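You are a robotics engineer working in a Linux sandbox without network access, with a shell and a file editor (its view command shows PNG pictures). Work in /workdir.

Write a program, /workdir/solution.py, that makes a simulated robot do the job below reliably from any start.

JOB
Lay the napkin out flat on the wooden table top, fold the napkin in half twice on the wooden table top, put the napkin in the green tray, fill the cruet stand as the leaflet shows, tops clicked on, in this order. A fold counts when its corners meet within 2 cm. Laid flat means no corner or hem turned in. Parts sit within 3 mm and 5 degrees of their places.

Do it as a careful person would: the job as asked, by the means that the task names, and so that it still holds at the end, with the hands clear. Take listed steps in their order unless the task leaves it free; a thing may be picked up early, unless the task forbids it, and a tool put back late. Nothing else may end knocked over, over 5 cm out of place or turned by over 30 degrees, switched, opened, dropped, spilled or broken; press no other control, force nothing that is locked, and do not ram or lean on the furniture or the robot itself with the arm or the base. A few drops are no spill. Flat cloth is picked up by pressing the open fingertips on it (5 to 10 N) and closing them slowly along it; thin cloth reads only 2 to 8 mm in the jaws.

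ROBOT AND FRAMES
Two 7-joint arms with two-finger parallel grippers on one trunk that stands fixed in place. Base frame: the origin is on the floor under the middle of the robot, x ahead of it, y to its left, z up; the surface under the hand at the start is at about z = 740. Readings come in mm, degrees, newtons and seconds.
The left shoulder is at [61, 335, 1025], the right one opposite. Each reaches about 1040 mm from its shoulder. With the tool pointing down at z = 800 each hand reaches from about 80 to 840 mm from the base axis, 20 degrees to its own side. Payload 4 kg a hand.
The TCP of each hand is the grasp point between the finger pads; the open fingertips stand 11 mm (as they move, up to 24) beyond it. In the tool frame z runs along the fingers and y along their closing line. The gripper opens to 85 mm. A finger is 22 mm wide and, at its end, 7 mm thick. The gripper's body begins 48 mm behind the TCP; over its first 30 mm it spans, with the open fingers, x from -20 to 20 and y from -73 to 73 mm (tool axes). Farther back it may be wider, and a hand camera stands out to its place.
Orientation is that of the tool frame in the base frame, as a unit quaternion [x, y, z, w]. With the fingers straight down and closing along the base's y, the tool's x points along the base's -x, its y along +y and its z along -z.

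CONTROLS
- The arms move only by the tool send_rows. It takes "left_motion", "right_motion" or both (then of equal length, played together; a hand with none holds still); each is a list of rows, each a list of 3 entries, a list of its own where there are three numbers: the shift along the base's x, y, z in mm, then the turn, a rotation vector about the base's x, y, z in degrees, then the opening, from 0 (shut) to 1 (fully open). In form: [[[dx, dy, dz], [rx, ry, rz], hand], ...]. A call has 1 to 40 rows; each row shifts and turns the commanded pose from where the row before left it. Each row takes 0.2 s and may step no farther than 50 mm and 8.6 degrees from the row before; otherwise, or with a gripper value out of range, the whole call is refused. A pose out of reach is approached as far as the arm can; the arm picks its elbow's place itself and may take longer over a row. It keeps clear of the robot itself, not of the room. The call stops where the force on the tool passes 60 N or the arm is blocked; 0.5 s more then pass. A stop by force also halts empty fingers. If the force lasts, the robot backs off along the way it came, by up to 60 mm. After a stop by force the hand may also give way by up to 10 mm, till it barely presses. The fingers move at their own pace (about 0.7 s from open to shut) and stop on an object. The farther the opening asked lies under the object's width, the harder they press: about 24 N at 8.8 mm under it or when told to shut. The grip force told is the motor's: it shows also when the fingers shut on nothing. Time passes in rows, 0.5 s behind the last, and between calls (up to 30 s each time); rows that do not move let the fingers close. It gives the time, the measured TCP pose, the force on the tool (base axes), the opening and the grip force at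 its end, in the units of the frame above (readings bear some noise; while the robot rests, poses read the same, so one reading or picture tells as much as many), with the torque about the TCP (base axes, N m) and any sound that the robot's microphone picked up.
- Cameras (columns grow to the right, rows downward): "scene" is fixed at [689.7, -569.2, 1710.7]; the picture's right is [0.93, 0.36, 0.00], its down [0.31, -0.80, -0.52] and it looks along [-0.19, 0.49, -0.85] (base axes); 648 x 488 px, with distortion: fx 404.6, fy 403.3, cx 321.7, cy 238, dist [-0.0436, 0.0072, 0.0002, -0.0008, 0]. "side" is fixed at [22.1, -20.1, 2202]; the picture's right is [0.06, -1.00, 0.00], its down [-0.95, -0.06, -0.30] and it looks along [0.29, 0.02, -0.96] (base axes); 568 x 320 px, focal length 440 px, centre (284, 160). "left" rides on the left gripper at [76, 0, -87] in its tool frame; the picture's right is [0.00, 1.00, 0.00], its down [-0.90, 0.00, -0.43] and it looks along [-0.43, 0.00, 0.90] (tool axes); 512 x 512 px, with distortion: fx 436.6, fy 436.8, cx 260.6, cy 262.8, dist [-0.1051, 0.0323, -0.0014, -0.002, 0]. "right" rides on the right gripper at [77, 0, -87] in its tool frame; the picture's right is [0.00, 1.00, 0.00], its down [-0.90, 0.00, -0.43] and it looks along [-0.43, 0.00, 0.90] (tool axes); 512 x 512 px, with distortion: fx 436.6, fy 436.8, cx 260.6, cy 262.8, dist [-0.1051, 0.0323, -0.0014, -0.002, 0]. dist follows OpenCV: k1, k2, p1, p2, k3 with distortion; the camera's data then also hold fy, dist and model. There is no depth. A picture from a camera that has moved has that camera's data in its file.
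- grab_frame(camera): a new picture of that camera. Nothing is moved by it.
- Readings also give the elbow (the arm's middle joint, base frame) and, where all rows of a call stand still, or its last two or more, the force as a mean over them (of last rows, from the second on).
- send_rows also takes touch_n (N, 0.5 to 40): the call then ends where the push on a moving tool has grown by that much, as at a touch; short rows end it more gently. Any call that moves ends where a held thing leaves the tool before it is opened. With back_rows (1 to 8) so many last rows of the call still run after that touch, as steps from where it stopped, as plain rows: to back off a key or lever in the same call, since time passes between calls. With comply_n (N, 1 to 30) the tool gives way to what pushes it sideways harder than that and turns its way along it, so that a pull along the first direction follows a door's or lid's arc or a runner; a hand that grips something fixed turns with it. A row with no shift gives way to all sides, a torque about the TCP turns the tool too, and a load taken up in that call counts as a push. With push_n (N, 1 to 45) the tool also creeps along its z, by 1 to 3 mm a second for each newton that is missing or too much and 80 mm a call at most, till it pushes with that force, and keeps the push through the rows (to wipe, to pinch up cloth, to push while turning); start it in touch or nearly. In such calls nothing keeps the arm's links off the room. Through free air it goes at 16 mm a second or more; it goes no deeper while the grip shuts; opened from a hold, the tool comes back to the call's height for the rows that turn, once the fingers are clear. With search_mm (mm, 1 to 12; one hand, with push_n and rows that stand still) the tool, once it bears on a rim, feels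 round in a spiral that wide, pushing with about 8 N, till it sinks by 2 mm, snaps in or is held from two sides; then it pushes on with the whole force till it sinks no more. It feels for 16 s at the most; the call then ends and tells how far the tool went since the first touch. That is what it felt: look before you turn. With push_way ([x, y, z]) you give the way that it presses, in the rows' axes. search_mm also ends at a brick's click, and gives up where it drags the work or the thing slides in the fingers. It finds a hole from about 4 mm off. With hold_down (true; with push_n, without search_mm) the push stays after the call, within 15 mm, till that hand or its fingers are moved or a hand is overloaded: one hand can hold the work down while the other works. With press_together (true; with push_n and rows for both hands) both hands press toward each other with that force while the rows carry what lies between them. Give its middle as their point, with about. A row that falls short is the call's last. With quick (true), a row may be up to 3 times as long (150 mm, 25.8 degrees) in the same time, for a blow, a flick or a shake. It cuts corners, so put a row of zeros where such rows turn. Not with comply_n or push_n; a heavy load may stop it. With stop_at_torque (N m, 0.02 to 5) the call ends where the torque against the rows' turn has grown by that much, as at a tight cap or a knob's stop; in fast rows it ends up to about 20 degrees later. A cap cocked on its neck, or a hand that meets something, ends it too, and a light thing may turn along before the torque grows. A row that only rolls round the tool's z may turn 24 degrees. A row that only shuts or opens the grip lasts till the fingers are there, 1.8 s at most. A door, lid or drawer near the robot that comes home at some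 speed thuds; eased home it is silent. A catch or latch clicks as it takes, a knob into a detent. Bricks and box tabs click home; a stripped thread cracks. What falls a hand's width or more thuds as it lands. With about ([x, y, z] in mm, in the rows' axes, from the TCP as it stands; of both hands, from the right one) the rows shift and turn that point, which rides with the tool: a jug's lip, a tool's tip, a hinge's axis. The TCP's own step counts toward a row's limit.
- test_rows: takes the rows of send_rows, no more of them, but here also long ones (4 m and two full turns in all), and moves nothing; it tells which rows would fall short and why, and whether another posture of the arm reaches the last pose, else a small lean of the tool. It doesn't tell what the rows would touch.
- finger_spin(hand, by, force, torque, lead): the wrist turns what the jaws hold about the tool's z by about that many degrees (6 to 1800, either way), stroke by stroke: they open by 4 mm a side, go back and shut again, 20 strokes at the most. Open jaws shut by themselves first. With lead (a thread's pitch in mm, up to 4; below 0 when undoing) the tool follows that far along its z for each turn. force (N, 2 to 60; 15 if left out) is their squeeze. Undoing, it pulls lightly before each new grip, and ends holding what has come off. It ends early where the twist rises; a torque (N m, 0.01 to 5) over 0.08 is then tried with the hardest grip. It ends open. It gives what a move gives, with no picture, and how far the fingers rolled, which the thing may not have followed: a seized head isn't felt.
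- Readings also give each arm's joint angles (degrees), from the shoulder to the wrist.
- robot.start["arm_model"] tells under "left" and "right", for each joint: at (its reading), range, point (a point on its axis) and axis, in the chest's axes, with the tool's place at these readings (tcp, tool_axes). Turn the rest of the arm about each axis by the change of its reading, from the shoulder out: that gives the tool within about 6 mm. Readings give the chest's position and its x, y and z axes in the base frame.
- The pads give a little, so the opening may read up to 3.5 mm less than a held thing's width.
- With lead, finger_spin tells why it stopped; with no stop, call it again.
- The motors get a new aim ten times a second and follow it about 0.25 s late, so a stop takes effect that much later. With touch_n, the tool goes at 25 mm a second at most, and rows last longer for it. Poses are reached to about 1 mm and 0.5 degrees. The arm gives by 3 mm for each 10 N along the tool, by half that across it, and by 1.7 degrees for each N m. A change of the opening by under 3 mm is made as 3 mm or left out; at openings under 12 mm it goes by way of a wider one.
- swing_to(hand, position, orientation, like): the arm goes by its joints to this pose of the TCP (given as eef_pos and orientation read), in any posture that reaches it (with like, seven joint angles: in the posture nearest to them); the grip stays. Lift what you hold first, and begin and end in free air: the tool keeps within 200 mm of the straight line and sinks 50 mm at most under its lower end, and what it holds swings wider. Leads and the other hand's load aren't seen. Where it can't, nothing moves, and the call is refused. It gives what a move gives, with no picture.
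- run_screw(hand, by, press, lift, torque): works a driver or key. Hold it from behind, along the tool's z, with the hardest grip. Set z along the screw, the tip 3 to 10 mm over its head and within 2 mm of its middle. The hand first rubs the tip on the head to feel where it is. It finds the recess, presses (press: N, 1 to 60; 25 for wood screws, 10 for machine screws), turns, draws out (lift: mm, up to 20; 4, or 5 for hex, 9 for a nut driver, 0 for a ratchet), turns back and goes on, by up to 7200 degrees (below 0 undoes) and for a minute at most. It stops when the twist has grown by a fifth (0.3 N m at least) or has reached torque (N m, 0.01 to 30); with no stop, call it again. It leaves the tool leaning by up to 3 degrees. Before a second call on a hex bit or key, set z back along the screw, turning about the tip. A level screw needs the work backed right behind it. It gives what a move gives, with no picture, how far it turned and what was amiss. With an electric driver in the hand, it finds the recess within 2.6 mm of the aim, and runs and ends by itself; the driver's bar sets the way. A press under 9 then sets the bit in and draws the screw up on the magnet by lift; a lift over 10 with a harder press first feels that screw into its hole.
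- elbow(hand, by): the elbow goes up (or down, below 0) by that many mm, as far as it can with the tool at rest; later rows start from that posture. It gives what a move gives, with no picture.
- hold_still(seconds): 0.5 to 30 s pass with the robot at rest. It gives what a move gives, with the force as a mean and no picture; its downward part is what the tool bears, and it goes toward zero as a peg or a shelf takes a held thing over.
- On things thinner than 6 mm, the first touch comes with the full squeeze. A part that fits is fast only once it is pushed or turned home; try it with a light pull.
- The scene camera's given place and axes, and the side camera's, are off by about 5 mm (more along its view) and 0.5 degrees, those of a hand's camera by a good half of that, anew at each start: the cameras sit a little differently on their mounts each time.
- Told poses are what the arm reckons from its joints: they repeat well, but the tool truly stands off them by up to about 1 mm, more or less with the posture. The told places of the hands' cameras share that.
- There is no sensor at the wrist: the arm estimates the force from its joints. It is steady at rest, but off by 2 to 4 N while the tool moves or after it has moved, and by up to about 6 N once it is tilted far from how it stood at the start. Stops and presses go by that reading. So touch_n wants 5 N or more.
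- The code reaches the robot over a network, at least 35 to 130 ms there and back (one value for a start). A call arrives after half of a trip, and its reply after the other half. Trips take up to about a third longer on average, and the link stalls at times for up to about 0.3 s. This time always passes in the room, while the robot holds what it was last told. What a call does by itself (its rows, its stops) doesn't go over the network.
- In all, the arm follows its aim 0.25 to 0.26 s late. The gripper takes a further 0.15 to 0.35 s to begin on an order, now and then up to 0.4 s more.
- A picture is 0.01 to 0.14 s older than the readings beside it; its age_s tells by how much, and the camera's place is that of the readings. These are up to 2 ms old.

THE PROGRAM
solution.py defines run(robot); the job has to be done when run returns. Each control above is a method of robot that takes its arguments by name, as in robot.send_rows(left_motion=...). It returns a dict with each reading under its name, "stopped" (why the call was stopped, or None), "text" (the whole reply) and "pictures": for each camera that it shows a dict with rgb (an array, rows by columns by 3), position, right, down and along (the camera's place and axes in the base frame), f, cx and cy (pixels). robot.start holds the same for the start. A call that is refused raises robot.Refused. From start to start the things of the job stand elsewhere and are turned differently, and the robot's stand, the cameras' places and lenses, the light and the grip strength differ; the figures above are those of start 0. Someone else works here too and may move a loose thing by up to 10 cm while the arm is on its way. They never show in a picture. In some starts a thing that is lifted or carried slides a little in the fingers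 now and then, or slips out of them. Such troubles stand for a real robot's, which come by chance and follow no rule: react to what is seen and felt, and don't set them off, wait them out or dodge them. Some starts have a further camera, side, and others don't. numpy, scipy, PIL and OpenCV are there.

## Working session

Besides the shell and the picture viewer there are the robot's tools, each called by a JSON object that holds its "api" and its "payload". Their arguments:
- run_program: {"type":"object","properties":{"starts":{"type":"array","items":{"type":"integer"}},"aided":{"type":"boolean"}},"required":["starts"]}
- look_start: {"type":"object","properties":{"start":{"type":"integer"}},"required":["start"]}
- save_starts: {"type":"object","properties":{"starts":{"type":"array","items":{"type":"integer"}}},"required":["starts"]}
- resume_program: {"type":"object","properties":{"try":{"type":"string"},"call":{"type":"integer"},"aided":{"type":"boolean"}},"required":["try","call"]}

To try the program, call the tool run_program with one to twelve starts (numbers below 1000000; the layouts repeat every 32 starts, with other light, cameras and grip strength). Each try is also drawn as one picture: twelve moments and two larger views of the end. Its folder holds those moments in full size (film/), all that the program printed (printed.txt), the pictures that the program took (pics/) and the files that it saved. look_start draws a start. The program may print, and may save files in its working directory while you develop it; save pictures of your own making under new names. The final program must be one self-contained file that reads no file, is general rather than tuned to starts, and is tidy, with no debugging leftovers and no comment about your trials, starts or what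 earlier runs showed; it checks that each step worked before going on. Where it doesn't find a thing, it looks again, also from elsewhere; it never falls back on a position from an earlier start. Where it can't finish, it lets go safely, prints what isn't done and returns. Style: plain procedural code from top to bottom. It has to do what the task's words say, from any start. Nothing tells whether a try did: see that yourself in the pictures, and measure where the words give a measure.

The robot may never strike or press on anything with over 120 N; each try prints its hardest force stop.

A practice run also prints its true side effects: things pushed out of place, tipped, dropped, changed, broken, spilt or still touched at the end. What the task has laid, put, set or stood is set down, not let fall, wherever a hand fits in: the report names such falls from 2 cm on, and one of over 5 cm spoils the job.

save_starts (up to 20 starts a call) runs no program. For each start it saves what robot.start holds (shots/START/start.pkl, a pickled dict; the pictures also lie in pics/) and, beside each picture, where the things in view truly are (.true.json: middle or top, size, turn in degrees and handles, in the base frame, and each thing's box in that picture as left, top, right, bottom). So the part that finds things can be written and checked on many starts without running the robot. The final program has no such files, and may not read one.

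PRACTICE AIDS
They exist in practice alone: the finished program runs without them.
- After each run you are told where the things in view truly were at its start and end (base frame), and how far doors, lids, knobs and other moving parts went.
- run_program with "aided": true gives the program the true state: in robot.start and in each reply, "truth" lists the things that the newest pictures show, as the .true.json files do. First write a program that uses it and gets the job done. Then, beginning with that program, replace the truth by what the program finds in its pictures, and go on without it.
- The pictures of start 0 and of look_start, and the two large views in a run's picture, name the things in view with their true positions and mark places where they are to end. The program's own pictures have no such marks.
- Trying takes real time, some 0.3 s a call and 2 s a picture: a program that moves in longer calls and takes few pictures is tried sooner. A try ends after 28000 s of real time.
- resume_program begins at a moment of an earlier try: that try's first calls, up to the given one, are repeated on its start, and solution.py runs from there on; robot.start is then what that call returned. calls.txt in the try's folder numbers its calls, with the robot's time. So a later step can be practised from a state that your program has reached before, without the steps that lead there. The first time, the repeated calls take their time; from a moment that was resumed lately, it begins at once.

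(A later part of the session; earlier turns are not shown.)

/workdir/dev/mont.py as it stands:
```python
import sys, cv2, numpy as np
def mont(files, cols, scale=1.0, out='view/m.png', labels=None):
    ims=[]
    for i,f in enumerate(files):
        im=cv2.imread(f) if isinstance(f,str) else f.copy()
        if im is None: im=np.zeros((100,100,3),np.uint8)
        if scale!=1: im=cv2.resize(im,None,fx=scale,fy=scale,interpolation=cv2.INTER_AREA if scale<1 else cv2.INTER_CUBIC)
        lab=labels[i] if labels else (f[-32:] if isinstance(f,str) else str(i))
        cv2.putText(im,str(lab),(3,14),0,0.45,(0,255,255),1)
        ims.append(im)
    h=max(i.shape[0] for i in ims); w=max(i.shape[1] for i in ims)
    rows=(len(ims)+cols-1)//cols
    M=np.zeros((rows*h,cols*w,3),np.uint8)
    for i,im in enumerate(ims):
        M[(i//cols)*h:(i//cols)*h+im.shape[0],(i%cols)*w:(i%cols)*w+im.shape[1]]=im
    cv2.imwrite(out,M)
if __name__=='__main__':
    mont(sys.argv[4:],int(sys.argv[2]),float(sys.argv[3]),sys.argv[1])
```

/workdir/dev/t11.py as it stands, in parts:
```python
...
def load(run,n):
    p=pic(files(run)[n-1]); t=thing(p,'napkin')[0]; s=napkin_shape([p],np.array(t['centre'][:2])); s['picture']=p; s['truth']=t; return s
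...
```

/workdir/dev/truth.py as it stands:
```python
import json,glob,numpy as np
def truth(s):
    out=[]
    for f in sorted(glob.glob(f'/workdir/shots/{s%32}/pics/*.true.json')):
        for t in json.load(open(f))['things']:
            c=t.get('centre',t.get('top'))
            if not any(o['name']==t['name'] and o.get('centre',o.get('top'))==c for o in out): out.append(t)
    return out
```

```bash
cd /workdir; python3 - <<'E'
import cv2,numpy as np,json
fs=['runs/037_start112/x048_locate-vinegar-cruet','runs/037_start112/x049_survey','runs/037_start113/x075_locate-second-pourer','runs/037_start113/x076_survey','runs/037_start113/x081_locate-second-pourer','runs/037_start113/x082_locate-second-pourer']
ims=[cv2.imread(f+'.png') for f in fs]
cv2.imwrite('view/a.png',np.vstack([np.hstack(ims[:3]),np.hstack(ims[3:])]))
for f in fs:
    d=json.load(open(f+'.json')); print(f[-30:],np.round(d['position']),np.round(d['along'],2),[(t['name'],np.round(t['centre']).tolist(),t.get('tilt')) for t in d['truth'] if t['name'] in('vinegar cruet','pourer') and 'centre' in t])
E
cat dev/p1_look.py | sed -n 1,134p
```

```text
t112/x048_locate-vinegar-cruet [ 824. -361. 1065.] [-0.08 -0.01 -1.  ] [('vinegar cruet', [811.0, -365.0, 794.0], 0), ('pourer', [452.0, -500.0, 753.0], 90), ('pourer', [505.0, -428.0, 761.0], 90)]
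runs/037_start112/x049_survey [ 602. -558. 1229.] [-0.08  0.03 -1.  ] [('vinegar cruet', [811.0, -365.0, 794.0], 0), ('pourer', [452.0, -500.0, 753.0], 90), ('pourer', [505.0, -428.0, 761.0], 90)]
t113/x075_locate-second-pourer [ 371. -664. 1003.] [-0.3   0.31 -0.9 ] [('vinegar cruet', [393.0, -631.0, 799.0], 0), ('pourer', [422.0, -201.0, 753.0], 89), ('pourer', [333.0, -599.0, 861.0], 0)]
runs/037_start113/x076_survey [ 500. -672. 1228.] [-0.07  0.06 -1.  ] [('vinegar cruet', [389.0, -638.0, 799.0], 0), ('pourer', [422.0, -201.0, 753.0], 89), ('pourer', [326.0, -611.0, 861.0], 0)]
t113/x081_locate-second-pourer [ 354. -684. 1002.] [-0.28  0.33 -0.9 ] [('vinegar cruet', [389.0, -638.0, 799.0], 0), ('pourer', [422.0, -201.0, 753.0], 89), ('pourer', [326.0, -611.0, 861.0], 0)]
t113/x082_locate-second-pourer [ 378. -643. 1010.] [-0.28  0.33 -0.9 ] [('vinegar cruet', [389.0, -638.0, 799.0], 0), ('pourer', [422.0, -201.0, 753.0], 89), ('pourer', [326.0, -611.0, 861.0], 0)]


# ---------------------------------------------------------------- pictures

# Tints are the logs of red over green and of green over blue; colours are ranges of tint, less the wood's.
WOOD_TINT = np.array([0.38, 0.47])
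COLOURS = {"oil cruet": ((-9, -0.5), (0.0, 9)), "vinegar cruet": ((-0.15, 9), (-9, -0.6)),
           "cheese shaker": ((-0.25, 0.3), (0.6, 9)), "chili shaker": ((0.55, 9), (-0.5, 0.3)),
           "grey": ((-0.55, -0.12), (-0.6, -0.15)), "tray": ((-9, -0.38), (-0.55, -0.05)),
           "stand": ((-0.17, 0.15), (-0.45, -0.13)), "red": ((0.22, 9), (-0.7, -0.05)), "cloth": ((-0.42, 9), (-0.8, -0.15))}


def blurred(layer, sigma):
    return cv2.GaussianBlur(layer, (0, 0), sigma)


def disc(size):
    return cv2.getStructuringElement(cv2.MORPH_ELLIPSE, (int(size) | 1, int(size) | 1))


def edge_field(logs):
    """Edges as vectors at twice their angle, of a length that levels off at one."""
    across, down = (cv2.Sobel(logs, cv2.CV_32F, *order, scale=1 / 8) for order in ((1, 0), (0, 1)))
    field = np.dstack([(down ** 2 - across ** 2).mean(2), (-2 * across * down).mean(2)])
    length = np.linalg.norm(field, axis=2, keepdims=True) + 1e-9
    return field / np.sqrt(length) / (np.sqrt(length) + 0.05)


def finger_mask(picture, point, axes, width):
    mask = np.zeros(picture["rgb"].shape[:2], np.uint8)
    for side in (1, -1):
        corners = [(x, side * (width / 2 + y), fingertip_reach(width) - back)
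                   for half, ys, back in ((13, (-2, 10), -2), (14, (-2, 22), 36), (20, (-8, 40), 60))
                   for x in (half, -half) for y in ys]
        outline = cv2.convexHull(project(picture, point + np.array(corners) @ axes.T).astype(np.int32))
        cv2.fillConvexPoly(mask, outline, 1)
    return mask > 0


def prepared(picture, hand, point, axes, width):
    """Adds to a picture its colours as told from the table's wood, its edges and its dark spots."""
    picture = {key: np.array(value, float) if isinstance(value, list) else value for key, value in picture.items()}
    logs = np.log(blurred(picture["rgb"].astype(np.float32), 0.8) + 6)
    tint = logs[..., :2] - logs[..., 1:]
    picture.update(light=logs.mean(2), edges=edge_field(logs))
    if hand not in state["cameras"]:
        wood = np.linalg.norm(tint - WOOD_TINT, axis=2) < 0.3
        state["cameras"][hand] = {"wood": np.median(tint[wood], axis=0), "shift": mount_shift(picture, point, axes, width)}
    picture["position"] = picture["position"] + axes @ state["cameras"][hand]["shift"]
    picture["tint"] = tint - state["cameras"][hand]["wood"]
    picture["clear"] = (~finger_mask(picture, point, axes, width)).astype(np.float32)
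    return picture


def look(hand):
    picture = state["robot"].grab_frame(camera=hand)["pictures"][hand]
    return prepared(picture, hand, position(hand), orientation(hand), opening(hand))


def sample(layer, pixels):
    """A layer's values at pixel places; zero outside the picture."""
    flat = pixels.reshape(-1, 2).astype(np.float32)
    rows = np.resize(flat, (len(flat) // 1024 + 1, 1024, 2))
    values = cv2.remap(layer, rows, None, cv2.INTER_LINEAR)
    return values.reshape(-1, *layer.shape[2:])[:len(flat)].reshape(*pixels.shape[:-1], *layer.shape[2:])


def edge_match(picture, points, tangents, sigma):
    """How well the picture has edges that run along the tangents at the points."""
    pixels = project(picture, points)
    run = project(picture, points + tangents) - pixels
    angle = 2 * np.arctan2(run[..., 1], run[..., 0])
    field = sample(softened(picture, "edges", sigma), pixels)
    return field[..., 0] * np.cos(angle) + field[..., 1] * np.sin(angle)


def step_up(values, level, width):
    return np.clip((values - level) / width + 0.5, 0, 1)


def cue(picture, name):
    """How much each pixel shows a colour, a small hole or something black, from 0 to 1."""
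    light = picture["light"]
    per_mm = picture["f"] / (picture["position"][2] - TABLE)
    if name == "checks":
        return cv2.morphologyEx(cue(picture, "red"), cv2.MORPH_CLOSE, np.ones((int(26 * per_mm) | 1,) * 2))
    if name == "redness":
        return step_up(picture["tint"][..., 0], 0.1, 0.8)
    if name == "paleness":
        return -picture["tint"][..., 1]
    if name == "hole":
        xx, yy, xy = (cv2.Sobel(blurred(light, per_mm), cv2.CV_32F, *order, scale=0.25) for order in ((2, 0), (0, 2), (1, 1)))
        return step_up(((xx + yy) / 2 - np.hypot((xx - yy) / 2, xy)) * (per_mm ** 2 + 1), 0.08, 0.12)
    if name == "black":
        around = cv2.morphologyEx(light, cv2.MORPH_CLOSE, np.ones((int(45 * per_mm) | 1,) * 2))
        return step_up(around - light, 0.6, 1.0) * step_up(-np.abs(picture["tint"][..., 0] + 0.3), -0.2, 0.15)
    bounds = [step_up(picture["tint"][..., index], low, 0.14) * step_up(-picture["tint"][..., index], -high, 0.14)
              for index, (low, high) in enumerate(COLOURS[name])]
    return bounds[0] * bounds[1]


def softened(picture, name, sigma):
    if (name, sigma) not in picture:
        layer = picture[name] if name in picture else cue(picture, name)
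        picture[name, sigma] = blurred(layer, sigma)
    return picture[name, sigma]


def best_fit(score, guesses, spread):
    """The values, from the guesses on, that score best, and their score. The pictures sharpen as it goes."""
    random, values, spread = np.random.default_rng(0), np.array(guesses, float), np.array(spread, float)
    for sigma in (2.0, 2.0, 2.0, 1.0, 1.0, 1.0, 1.0, 1.0, 1.0):
        marks = score(values, sigma)
        best = values[np.argsort(-marks)[:12]]
        values = np.vstack([best, np.repeat(best, 14, axis=0) + random.normal(size=(14 * len(best), len(spread))) * spread])
        spread = spread * 0.66
    return best[0], float(marks.max())


def mount_shift(picture, point, axes, width):
    """How far the camera sits from its told place, in the tool frame, judged by where it sees the fingertips."""
    tip, half = fingertip_reach(width), width / 2
    marks = [((x, half, tip), (0, -0.7, 0.7)) for x in np.linspace(-9, 6, 8)]
    marks += [((-11, half, tip - back), (-0.7, -0.7, 0)) for back in np.linspace(4, 24, 8)]
    marks += [((8, half + y, tip), (0.7, 0, 0.7)) for y in np.linspace(2, 5, 8)]
    points, outward = np.concatenate([marks, np.array(marks) * [1, -1, 1]]).transpose(1, 0, 2)

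    def score(shifts, sigma):
        inside, outside = (sample(softened(picture, "light", sigma),
                                  project(picture, point + (points + side * sigma * outward - shifts[:, None]) @ axes.T))
                           for side in (-0.4, 0.4))
        return np.tanh(np.exp(outside - inside) / 3 - 1 / 3).mean(1)

    return best_fit(score, np.mgrid[-8:9:2, -8:9:2, -8:9:4].reshape(3, -1).T, [1.5, 1.5, 2.0])[0]
```

View /workdir/view/a.png

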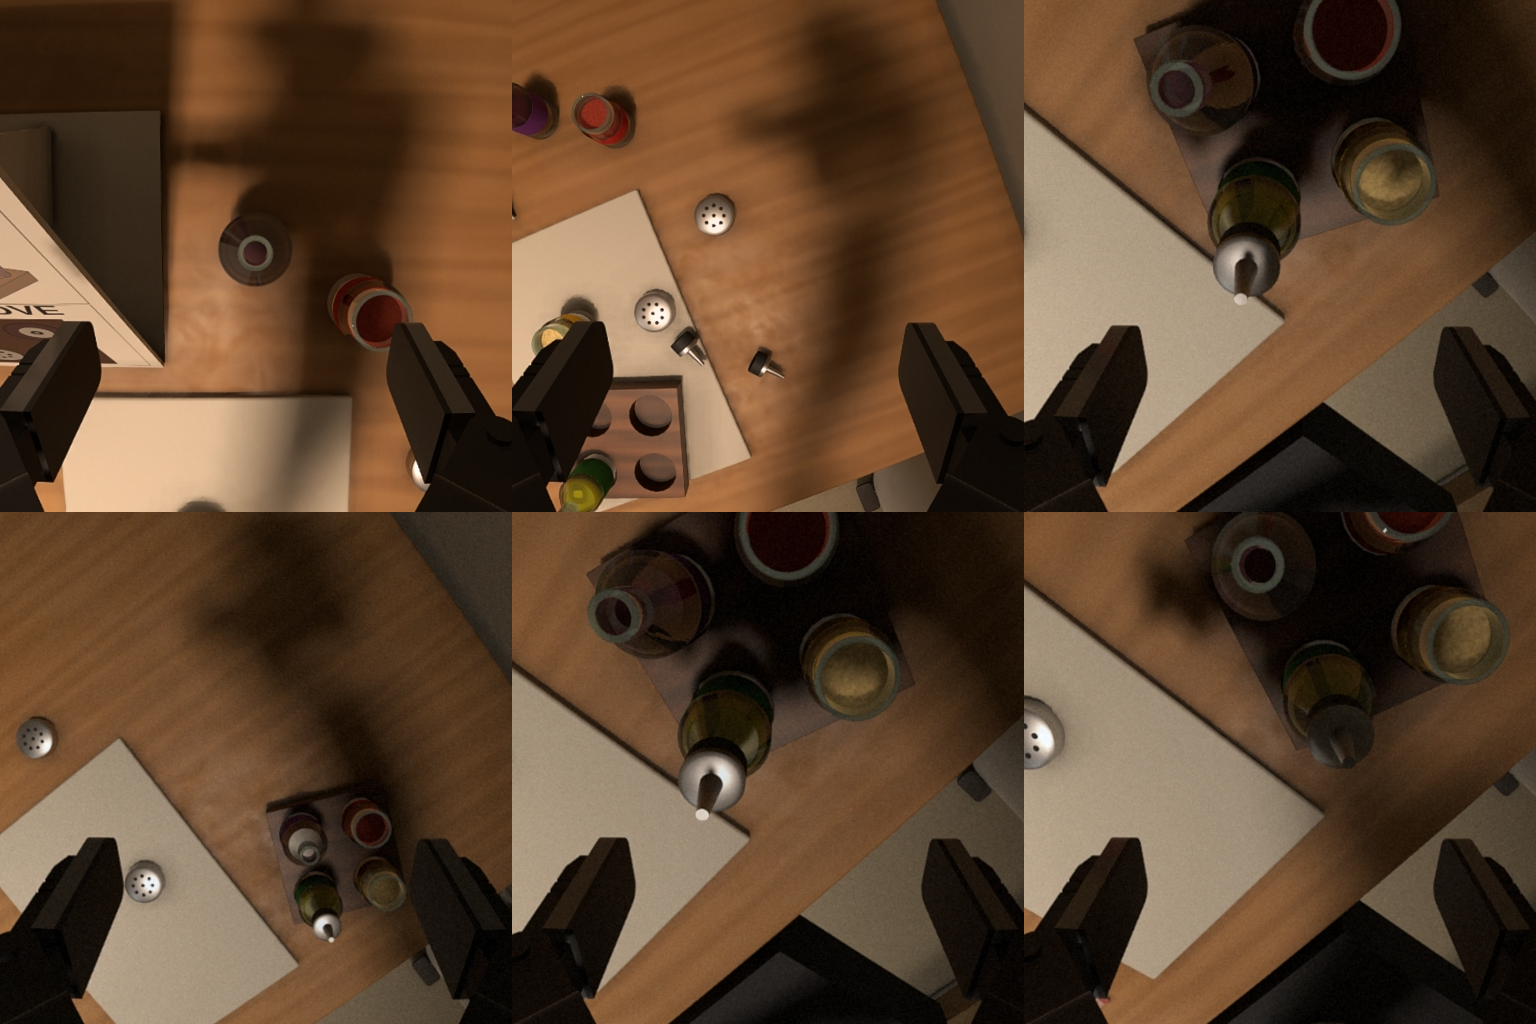

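```bash
cd /workdir; grep -n -B16 -m1 'joint 6 at its end' runs/037_start116/log.txt | cut -c1-175 | sed 's/l \[[^]]*\] \[[^]]*\]//'; echo; grep -A12 'mount second pourer c647' runs/037_start113/log.txt | cut -c1-175| sed 's/l \[[^]]*\] \[[^]]*\]//'; grep -E 'stand x|mount|PLACED' runs/037_start113/log.txt | tail -22 | head -12; cat runs/037_start113/*.txt | grep -i -E 'moved|someone|pushed' | head
```

```text
451-387 send_rows 661.4  r [ 247. -785.  951.] [-59.  29.  14.  86.  -8.  66. -61.]
452-  sits chili shaker True
453-mount first pourer c388 t661
454-390 send_rows 666.9  r [ 450. -640.  924.] [-58.  36. -32.  86.  20.  64.  68.]
455-  locate first pourer x043 [ 426. -660.  753.] tilt 90 to 43 s0.77 err [-1.   0.2  0. ] tilt 90
456-393 send_rows 672.9  r [ 426. -659.  802.] [   0.   60.   35.   84.   12.   61. -121.]
457-395 send_rows 675.0  r [ 427. -659.  779.] [  -0.   63.   35.   83.   12.   60. -122.]
458-396 send_rows 676.3  r [ 427. -660.  765.] [  -1.   64.   34.   83.   11.   59. -122.]
459-    c396 t676 r[ 426.6 -659.6  764.9] F[ 1. -0.  0.] o48.5 {'touch_n': 9}   
460-397 send_rows 678.0  r [ 427. -659.  765.] [  -0.   64.   34.   83.   11.   59. -122.]
461-    c397 t678 r[ 427.1 -659.3  764.9] F[ 1. -1. -1.] o17.2    
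462-398 send_rows 679.2  r [ 426. -659.  783.] [  -0.   62.   35.   84.   12.   60. -121.]
463-  took first pourer foot [ 6.6  0.  23.4] pitch -45 gf 39.7
464-fit_in first pourer c398 t679
465-400 send_rows 683.3  r [ 338. -751.  976.] [-60.  30.  -5.  80.   3.  70.   9.]
466-  stand x044 [ 309. -723.  740.] s0.29 err [ 1.5 -0.2  0. ] -0.1
467:    test: right hand would fall short: row 6 (row 6: joint 6 at its end ; short by 5.0 mm and 2.0 degrees; no clear posture reaches the last pose from here; i [-60.  30.  

mount second pourer c647 t1072
649 send_rows 1076.5  r [ 306. -627.  917.] [  78.  -41.  101.  111. -136.  -67.  137.]
survey  c650 t1076
651 elbow 1079.3  r [ 306. -627.  917.] [ 105.  -21.  153.  110. -168.  -52.  172.]
    elbow [  78.  -41.  101.  111. -136.  -67.  137.] -> [ 105.  -21.  153.  110. -168.  -52.  172.]
653 send_rows 1081.3  r [ 467. -646. 1120.] [  90.  -28.  100.   83. -143.  -73.  152.]
656 send_rows 1083.7  r [ 532. -301. 1113.] [ 134.  -32.   97.   80. -143.  -86.  152.]
658 elbow 1086.9  r [ 532. -301. 1115.] [ 151.  -16.  140.   79. -168.  -78.  173.]
    elbow [ 134.  -32.   97.   80. -143.  -86.  152.] -> [ 151.  -16.  140.   79. -168.  -78.  173.]
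660 send_rows 1089.6  r [ 305. -626.  916.] [  80.  -36.  110.  111. -142.  -62.  143.]
662 elbow 1092.1  r [ 306. -626.  916.] [ 104.  -21.  151.  110. -167.  -52.  171.]
    elbow [  80.  -36.  110.  111. -142.  -62.  143.] -> [ 104.  -21.  151.  110. -167.  -52.  171.]
664 send_rows 1093.2  r [ 328. -585.  924.] [ 105.  -20.  144.  112. -166.  -52.  162.]
  stand x058 [ 344. -643.  740.] s0.22 err [-3.2  1.9  0. ] -0.4
  stand x059 [ 344. -643.  740.] s0.22 err [-3.2  1.9  0. ] -0.4
  stand x060 [ 344. -643.  740.] s0.22 err [-3.2  1.9  0. ] -0.4
  stand x061 [ 346. -645.  740.] s0.27 err [-1.  -0.2  0. ] -0.8
  PLACED first pourer true-seat [ 0.4  0.1 -2. ] tilt 0
mount second pourer c533 t889
  stand x064 [ 346. -645.  740.] s0.27 err [-1.  -0.2  0. ] -0.8
  stand x065 [ 346. -645.  740.] s0.27 err [-1.  -0.2  0. ] -0.8
  stand x066 [ 346. -645.  740.] s0.27 err [-1.  -0.2  0. ] -0.8
  LOST in mount
mount second pourer c604 t1019
  LOST in mount
```

```bash
cd /workdir; cat dev/mock.py | head -60
```

```text
import v,sys,traceback,pickle
from v import *
G=v.__dict__
class Robot:
    class Refused(Exception): pass
    def __init__(s,n):
        s.start=pickle.load(open(f'/workdir/shots/{n}/start.pkl','rb')); s.t=0; s.bad=[]
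        s.P={h:np.array(s.start[h+'_eef_pos']) for h in HANDS}; s.A={h:Rotation.from_quat(s.start[h+'_orientation']).as_matrix() for h in HANDS}; s.o={h:85. for h in HANDS}; s.held=None
        rng=np.random.default_rng(n); s.T={}; cnt={}
        for t in truth(n):
            if 'centre' not in t: continue
            c=np.array(t['centre']); nm=t['name']
            if nm=='cruet leaflet': y=t['yaw']+90; s.T['leaflet']={'foot':at_height(c[:2]-direction(y)*96,740),'yaw':y,'score':1}
            elif nm in('cruet stand','white serving board','green tray'): s.T[nm.split()[-1]]={'foot':c-UP*t['size'][2]/2,'yaw':t['yaw']+90,'score':1}
            elif nm in KINDS or nm in('pourer','shaker top'):
                if nm not in KINDS: k=nm.split()[-1]; cnt[k]=cnt.get(k,0)+1; nm=('first ' if cnt[k]==1 else 'second ')+k
                h=rng.uniform(0,360); tl=np.radians(t['tilt']); ax=np.r_[direction(h)*np.sin(tl),np.cos(tl)]
                s.T[nm]={'foot':c-ax*height_of(nm)/2,'axis':ax,'score':1}
        s.T.setdefault('leaflet',{'foot':at_height(s.T['board']['foot'][:2]+[205,190],740),'yaw':-4,'score':1})
    def reply(s,stop=None):
        r={'stopped':stop,'text':'heard: snap','clock':s.t}
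        for h in HANDS:
            r.update({h+'_eef_pos':s.P[h].copy(),h+'_orientation':Rotation.from_matrix(s.A[h]).as_quat(),h+'_opening':s.o[h],h+'_elbow':[0,0,2000]})
            m=s.start['arm_model'][h]; sense=-np.sign(np.dot(m['axis'][6],m['tool_axes'][2]))
            r[h+'_joint angles']=[0]*6+[sense*wrap(yaw_and_lean(s.A[h])[0]-bearing(h,s.P[h]))]
        return r
    def test_rows(s,**k): return {'text':'ok'}
    def elbow(s,**k): return s.reply()
    def hold_still(s,seconds): return s.reply()
    def send_rows(s,**k):
        for h in HANDS:
            rows=k.get(h+'_motion') or []
            if k.get('touch_n') and rows:
                tot=np.sum([r[0] for r in rows],0); back=5 if (s.held or s.o[h]==14) else 0; rows=[[np.array(r[0])*(1-back/max(np.linalg.norm(tot),back)),r[1],r[2]] for r in rows]
            for d,r,o in rows:
                assert np.linalg.norm(d)<=50.01 and np.linalg.norm(r)<=8.6,(d,r)
                s.P[h]=s.P[h]+d; s.A[h]=turn(r)@s.A[h]; s.t+=0.2
                w=np.linalg.norm(s.P[h]-310*s.A[h][:,2]-SHOULDER[h])
                if not 243<w<735: s.bad.append((h[0],int(w)))
                q=arm_shape(h,s.P[h],s.A[h])[1]
                if q<3: s.bad.append((h[0]+'q2',int(q),s.P[h].round().tolist()))
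                if h=='right':
                    if o==0 and not s.held:
                        tip=s.P[h]+s.A[h][:,2]*14
                        n=min([n for n in s.T if n in KINDS or n=='stand'],key=lambda n:np.linalg.norm(s.T[n]['foot']+(s.T[n]['axis']*GRIP[KINDS[n]][0] if n!='stand' else UP*15)-tip))
                        s.held=(n,(s.T[n]['foot']-s.P[h])@s.A[h],s.T[n].get('axis',UP)@s.A[h]); s.o[h]=50.5 if n=='stand' else 2*radius_of(n)-.5
                    elif o>0 and abs(o*85-21.5)>0.1: s.held=None; s.o[h]=o*85
                    if s.held:
                        n,f,a=s.held; s.T[n]=dict(s.T[n],foot=s.P[h]+s.A[h]@f,axis=s.A[h]@a)
                    if 'leaflet' in state:
                        keep=dict(state); state.update(s.T); rm=hand_room([(s.P[h],s.A[h])],s.o[h],list(KINDS)+['stand','tray']); state.clear(); state.update(keep)
                        if rm<3: s.bad.append(('leaflet',int(rm)))
        s.t+=0.6; return s.reply()
def cp(t): return {k:(x.copy() if hasattr(x,'copy') else x) for k,x in t.items()}
def one(n):
    R=Robot(n); state.clear(); state.update(robot=R,reply=R.start,grip={h:85. for h in HANDS},cameras={},placed=[],clicks=0); ev=[]
    G['look']=lambda h:None; G['uncover_stand']=lambda:None; G['part_match']=lambda p,n,f,*a:(np.ones(len(f)),)*2
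    G['find_patch']=lambda p,c,*a:cp(R.T['board' if c=='grey' else 'tray']); G['find_leaflet']=lambda p:cp(R.T['leaflet'])
    G['search_stand']=G['find_stand']=lambda *a:cp(R.T['stand'])
    def sight(p,name):
```

```bash
cd /workdir; sed -n '/mount second pourer c533/,/mount second pourer c647/p' runs/037_start113/log.txt | grep -vE '^[0-9]+ |elbow' | cut -c1-190; echo; sed -n '467,500p' runs/037_start116/log.txt | sed 's/l \[[^]]*\] \[[^]]*\]//' | cut -c1-330 | uniq | head -30
```

```text
mount second pourer c533 t889
  locate second pourer x062 [ 288. -427.  761.] tilt 93 to 177 s0.85 err [ 0.5 -0.3 -0.2] tilt 90
  took second pourer NONE
    c541 t895 r[ 298.7 -428.5  778.5] F[0. 1. 2.] o48.0 {'touch_n': 9}   
    c542 t897 r[ 298.3 -428.4  778.6] F[-0.  2.  2.] o16.8    
  took second pourer foot [ 9.2 -0.  16.7] pitch -93 gf 41.2
lay_ready second pourer c543 t898
    c546 t903 r[ 407.8 -185.3  771. ] F[-1. -0.  2.] o16.8 {'touch_n': 6}  the force on the tool changed by as much as w  
  depth -89.2
    c547 t904 r[ 407.7 -185.3  771. ] F[-1. -0.  1.] o38.0    
  locate second pourer x063 [ 410. -200.  753.] tilt 90 to -77 s0.84 err [ 0.4 -1.5  0. ] tilt 90
    c556 t913 r[ 411.  -202.6  761.9] F[ 5. -1.  1.] o48.4 {'touch_n': 9}   
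    c557 t914 r[ 411.1 -202.6  762.2] F[ 5. -2.  1.] o17.2    
  took second pourer foot [ 3.5 -0.  24.7] pitch -30 gf 41.1
fit_in second pourer c558 t916
  stand x064 [ 346. -645.  740.] s0.27 err [-1.  -0.2  0. ] -0.8
    c567 t927 r[ 399.3 -638.6  885.3] F[ 2. -3.  3.] o25.6 {'touch_n': 7}  the force on the tool changed by as much as w  
    c568 t944 r[ 394.7 -636.1  886. ] F[ 3. -3. 10.] o25.6 {'push_n': 10, 'search_mm': 5, 'push_way': [0, 0, -1]}  ['the right tool went since the first touch: [-4.7, 2.4, 0.8]'] 
  stand x065 [ 346. -645.  740.] s0.27 err [-1.  -0.2  0. ] -0.8
    c577 t952 r[ 396.3 -638.6  885.4] F[ 2. -2.  3.] o25.6 {'touch_n': 7}  the force on the tool changed by as much as w  
    c578 t969 r[ 392.1 -636.1  885.7] F[ 4. -2.  7.] o25.6 {'push_n': 10, 'search_mm': 5, 'push_way': [0, 0, -1]}  ['the right tool went since the first touch: [-4.5, 2.4, 0.8]'] 
  stand x066 [ 346. -645.  740.] s0.27 err [-1.  -0.2  0. ] -0.8
    c587 t977 r[ 401.9 -638.3  885.1] F[4. 0. 1.] o25.6 {'touch_n': 7}  the force on the tool changed by as much as w  
    c588 t994 r[ 397.2 -636.4  885.8] F[ 4. -2.  6.] o25.6 {'push_n': 10, 'search_mm': 5, 'push_way': [0, 0, -1]}  ['the right tool went since the first touch: [-4.8, 1.9, 0.8]'] 
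  LOST in fit_in
  LOST in mount
recover  c589 t996
set_aside second pourer c589 t996
    c592 t1002 r[ 407.1 -188.3  775.1] F[-1.  3.  4.] o25.6 {'touch_n': 6}  the force on the tool changed by as much as w  
  depth -77.1
    c593 t1004 r[ 406.3 -187.6  774.9] F[0. 2. 3.] o38.4    
    c595 t1006 r[ 405.9 -187.2  829.8] F[-1.  2.  1.] o50.4    
survey  c597 t1010
mount second pourer c604 t1019
survey  c608 t1025
survey  c619 t1039
  locate second pourer x075 [ 295. -553.  753.] tilt 122 to 123 s0.53 err [ -38.1   46.4 -108.4] tilt 0
  took second pourer NONE
    c636 t1060 r[ 297.5 -563.5  774.9] F[3. 0. 1.] o48.4 {'touch_n': 9}   
    c637 t1061 r[ 297.3 -562.8  775.3] F[-1.  2.  3.] o0.0    
  LOST in take
  LOST in mount
recover  c637 t1061
    c638 t1063 r[ 297.3 -562.9  775.4] F[-0.  2.  3.] o49.6    
survey  c640 t1066
mount second pourer c647 t1072

    test: right hand would fall short: row 6 (row 6: joint 6 at its end ; short by 5.0 mm and 2.0 degrees; no clear posture reaches the last pose from here; i [-60.  30.  -5.  80.   3.  70.   9.]
404 send_rows 685.6  r [ 354. -695.  903.] [-45.  64.  -2.  43.  13. 117.  14.]
406 send_rows 687.7  r [ 354. -696.  882.] [-46.  65.  -2.  44.  13. 115.  14.]
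407 send_rows 689.8  r [ 353. -695.  863.] [-46.  66.  -4.  45.  14. 113.  13.]
    c407 t690 r[ 353.3 -695.4  863.3] F[-0.  0.  1.] o25.5 {'touch_n': 7}  the force on the tool changed by as much as w  
  depth -0.8
408 send_rows 691.0  r [ 353. -695.  863.] [-46.  66.  -4.  45.  14. 113.  13.]
    c408 t691 r[ 353.3 -695.4  863.2] F[-0.  0.  0.] o37.5    
409 send_rows 693.5  r [ 353. -695.  917.] [-38.  63.  22.  44.  -2. 118.  26.]
press_home first pourer c409 t694
    test: right hand would fall short: row 1 (row 1: joint 6 at its end ; short by 10.0 mm and 1.0 degrees; another posture of the arm reaches the last pose) [-38.  63.  22.  44.  -2. 118.  26.]
Not done: mounting the first pourer (the hand cannot get at the first pourer to press it on)
mount second pourer c422 t694
424 send_rows 697.9  r [ 440. -615.  924.] [-24.  30.  20.  92. -11.  61.  15.]
  locate second pourer x045 [ 418. -600.  753.] tilt 90 to -32 s0.72 err [ 0.4 -0.1  0. ] tilt 90
427 send_rows 699.8  r [ 417. -599.  802.] [-27.  57.  18.  71. -10.  84.  13.]
429 send_rows 701.2  r [ 416. -598.  782.] [-27.  58.  17.  72. -11.  81.  13.]
430 send_rows 702.4  r [ 416. -600.  768.] [-28.  60.  17.  72. -11.  80.  13.]
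    c430 t702 r[ 415.9 -599.6  767.5] F[ 0. -0.  1.] o48.5 {'touch_n': 9}   
431 send_rows 704.3  r [ 416. -599.  768.] [-27.  60.  17.  72. -11.  80.  13.]
    c431 t704 r[ 416.3 -598.7  768.1] F[-1.  0. -1.] o16.8    
432 send_rows 705.6  r [ 417. -599.  786.] [-27.  58.  18.  72. -11.  82.  13.]
```

```bash
cd /workdir; cat dev/v.py; grep -A14 '^fold_first' runs/063_start197/log.txt | cut -c1-200 | head -24; ls runs/063_start*/x*fold_first*.png
```

```text
import glob,json,numpy as np,cv2,sys,time
src=''.join(open(f).read() for f in sorted(glob.glob('/workdir/dev/p[0-8]*.py')))
exec(src,globals())
RUNS=sorted({p.split('/')[-1] for p in glob.glob('/workdir/runs/020_*')},key=lambda r:int(r.split('start')[1]))
def raw(f):
    c=json.load(open(f[:-4]+'.json')); c['rgb']=cv2.imread(f)[:,:,::-1].copy(); return c
def pic(f,hand=None):
    c=raw(f); tr=c.pop('truth',None); hand=hand or c.get('hand') or ('left' if 'overL' in f or 'tray' in f else 'right')
    p=prepared(c,hand,np.array(c['tcp']),np.array(c['axes']),c['opening']); p['truth']=tr or []; p['file']=f; return p
def files(run,tag=''): return sorted(glob.glob(f'/workdir/runs/{run}/x*{tag}*.png'))
def begin(run):
    state.clear(); state['cameras']={}
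    return [pic(f) for f in files(run,'over')]
def thing(p,name): return [t for t in p['truth'] if t['name']==name]
def crop(p,centre,half=40,scale=4,marks=(),gain=1.0):
    u,v=project(p,centre); h=int(half); M=np.array([[scale,0,-(u-h)*scale],[0,scale,-(v-h)*scale]],float)
    im=cv2.warpAffine(np.clip(p['rgb'][:,:,::-1]*gain,0,255).astype(np.uint8),M,(2*h*scale,2*h*scale),flags=cv2.INTER_CUBIC)
    for pts,col in marks:
        for q in project(p,np.asarray(pts,float).reshape(-1,3)): cv2.circle(im,tuple(np.round(M@[*q,1]).astype(int).tolist()),1,col,-1)
    return im
from mont import mont
from truth import truth
np.set_printoptions(suppress=True,linewidth=170,precision=1)
def tr0(run,name): return [t for t in truth(int(run.split('start')[1])) if t['name']==name]
def fixtures(P):
    b=state['board']=find_patch(P,'grey',BOARD,748,np.array([500,-375]),160,[-4,0,4])
    state['tray']=find_patch(P,'tray',TRAY,760,b['foot'][:2]+[-80,610],120,range(-20,21,5)); state['leaflet']=find_leaflet(P)
fold_first {} c125 t190
    c128 t198 l[611.9 -24.9 769.3] F[ 0.  0. -0.] o37.9 r[338.4 -27.9 769.8] F[-0. -1.  1.] o37.9 {'touch_n': 12}   
    c129 t200 l[612.7 -25.4 764.7] F[-2.  2.  8.] o38.4 r[338.6 -27.6 763.6] F[-1. -3.  7.] o38.4 {'push_n': 8}   
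    c130 t204 l[613.5 -27.  766.3] F[-2. -0.  8.] o1.9 r[338.5 -26.7 765.3] F[ 0. -2.  6.] o1.9 {'push_n': 7}   
  pinch 38 l yaw 1 lean 0 o1.9 r yaw 1 lean 0 o1.9
  laid [ 470. -164.] [470. 101.] span 279 l o1.9 err 1 r o1.9 err 2
    c137 t219 r[336.2  81.4 866.3] F[ 2. -0.  1.] o24.0   ['right hand out of reach, approached as far as the arm can: row 1 (row 1: the arm would meet the other arm; short by 20.0 mm and 0.'] [ 76.  
    test: right hand would fall short: row 1, 2, 3, 4, 5, 6 (row 1: the arm would meet the other arm; short by 44.0 mm and 3.0 degrees; another posture of the arm reaches the last  [ 74.  38.  29.  93
    test: right hand would fall short: row 1, 2, 3, 4, 5, 6 (row 1: the arm would meet the other arm; short by 44.0 mm and 3.0 degrees; another posture of the arm reaches the last  [ 74.  38.  29.  93
    test: right hand would fall short: row 1, 2, 3, 4, 5, 6 (row 1: the arm would meet the other arm; short by 44.0 mm and 3.0 degrees; no clear posture reaches the last pose from  [ 74.  38.  29.  93
    test: right hand would fall short: row 1, 2, 3, 4, 5, 6 (row 1: the arm would meet the other arm; short by 44.0 mm and 3.0 degrees; no clear posture reaches the last pose from  [ 74.  38.  29.  93
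UNFINISHED do_napkin the napkin could not be folded neatly and put in the tray
runs/063_start197/x025_fold_first-{}.png
runs/063_start206/x018_fold_first-{}.png
runs/063_start208/x035_fold_first-{}.png
runs/063_start216/x033_fold_first-{}.png
```

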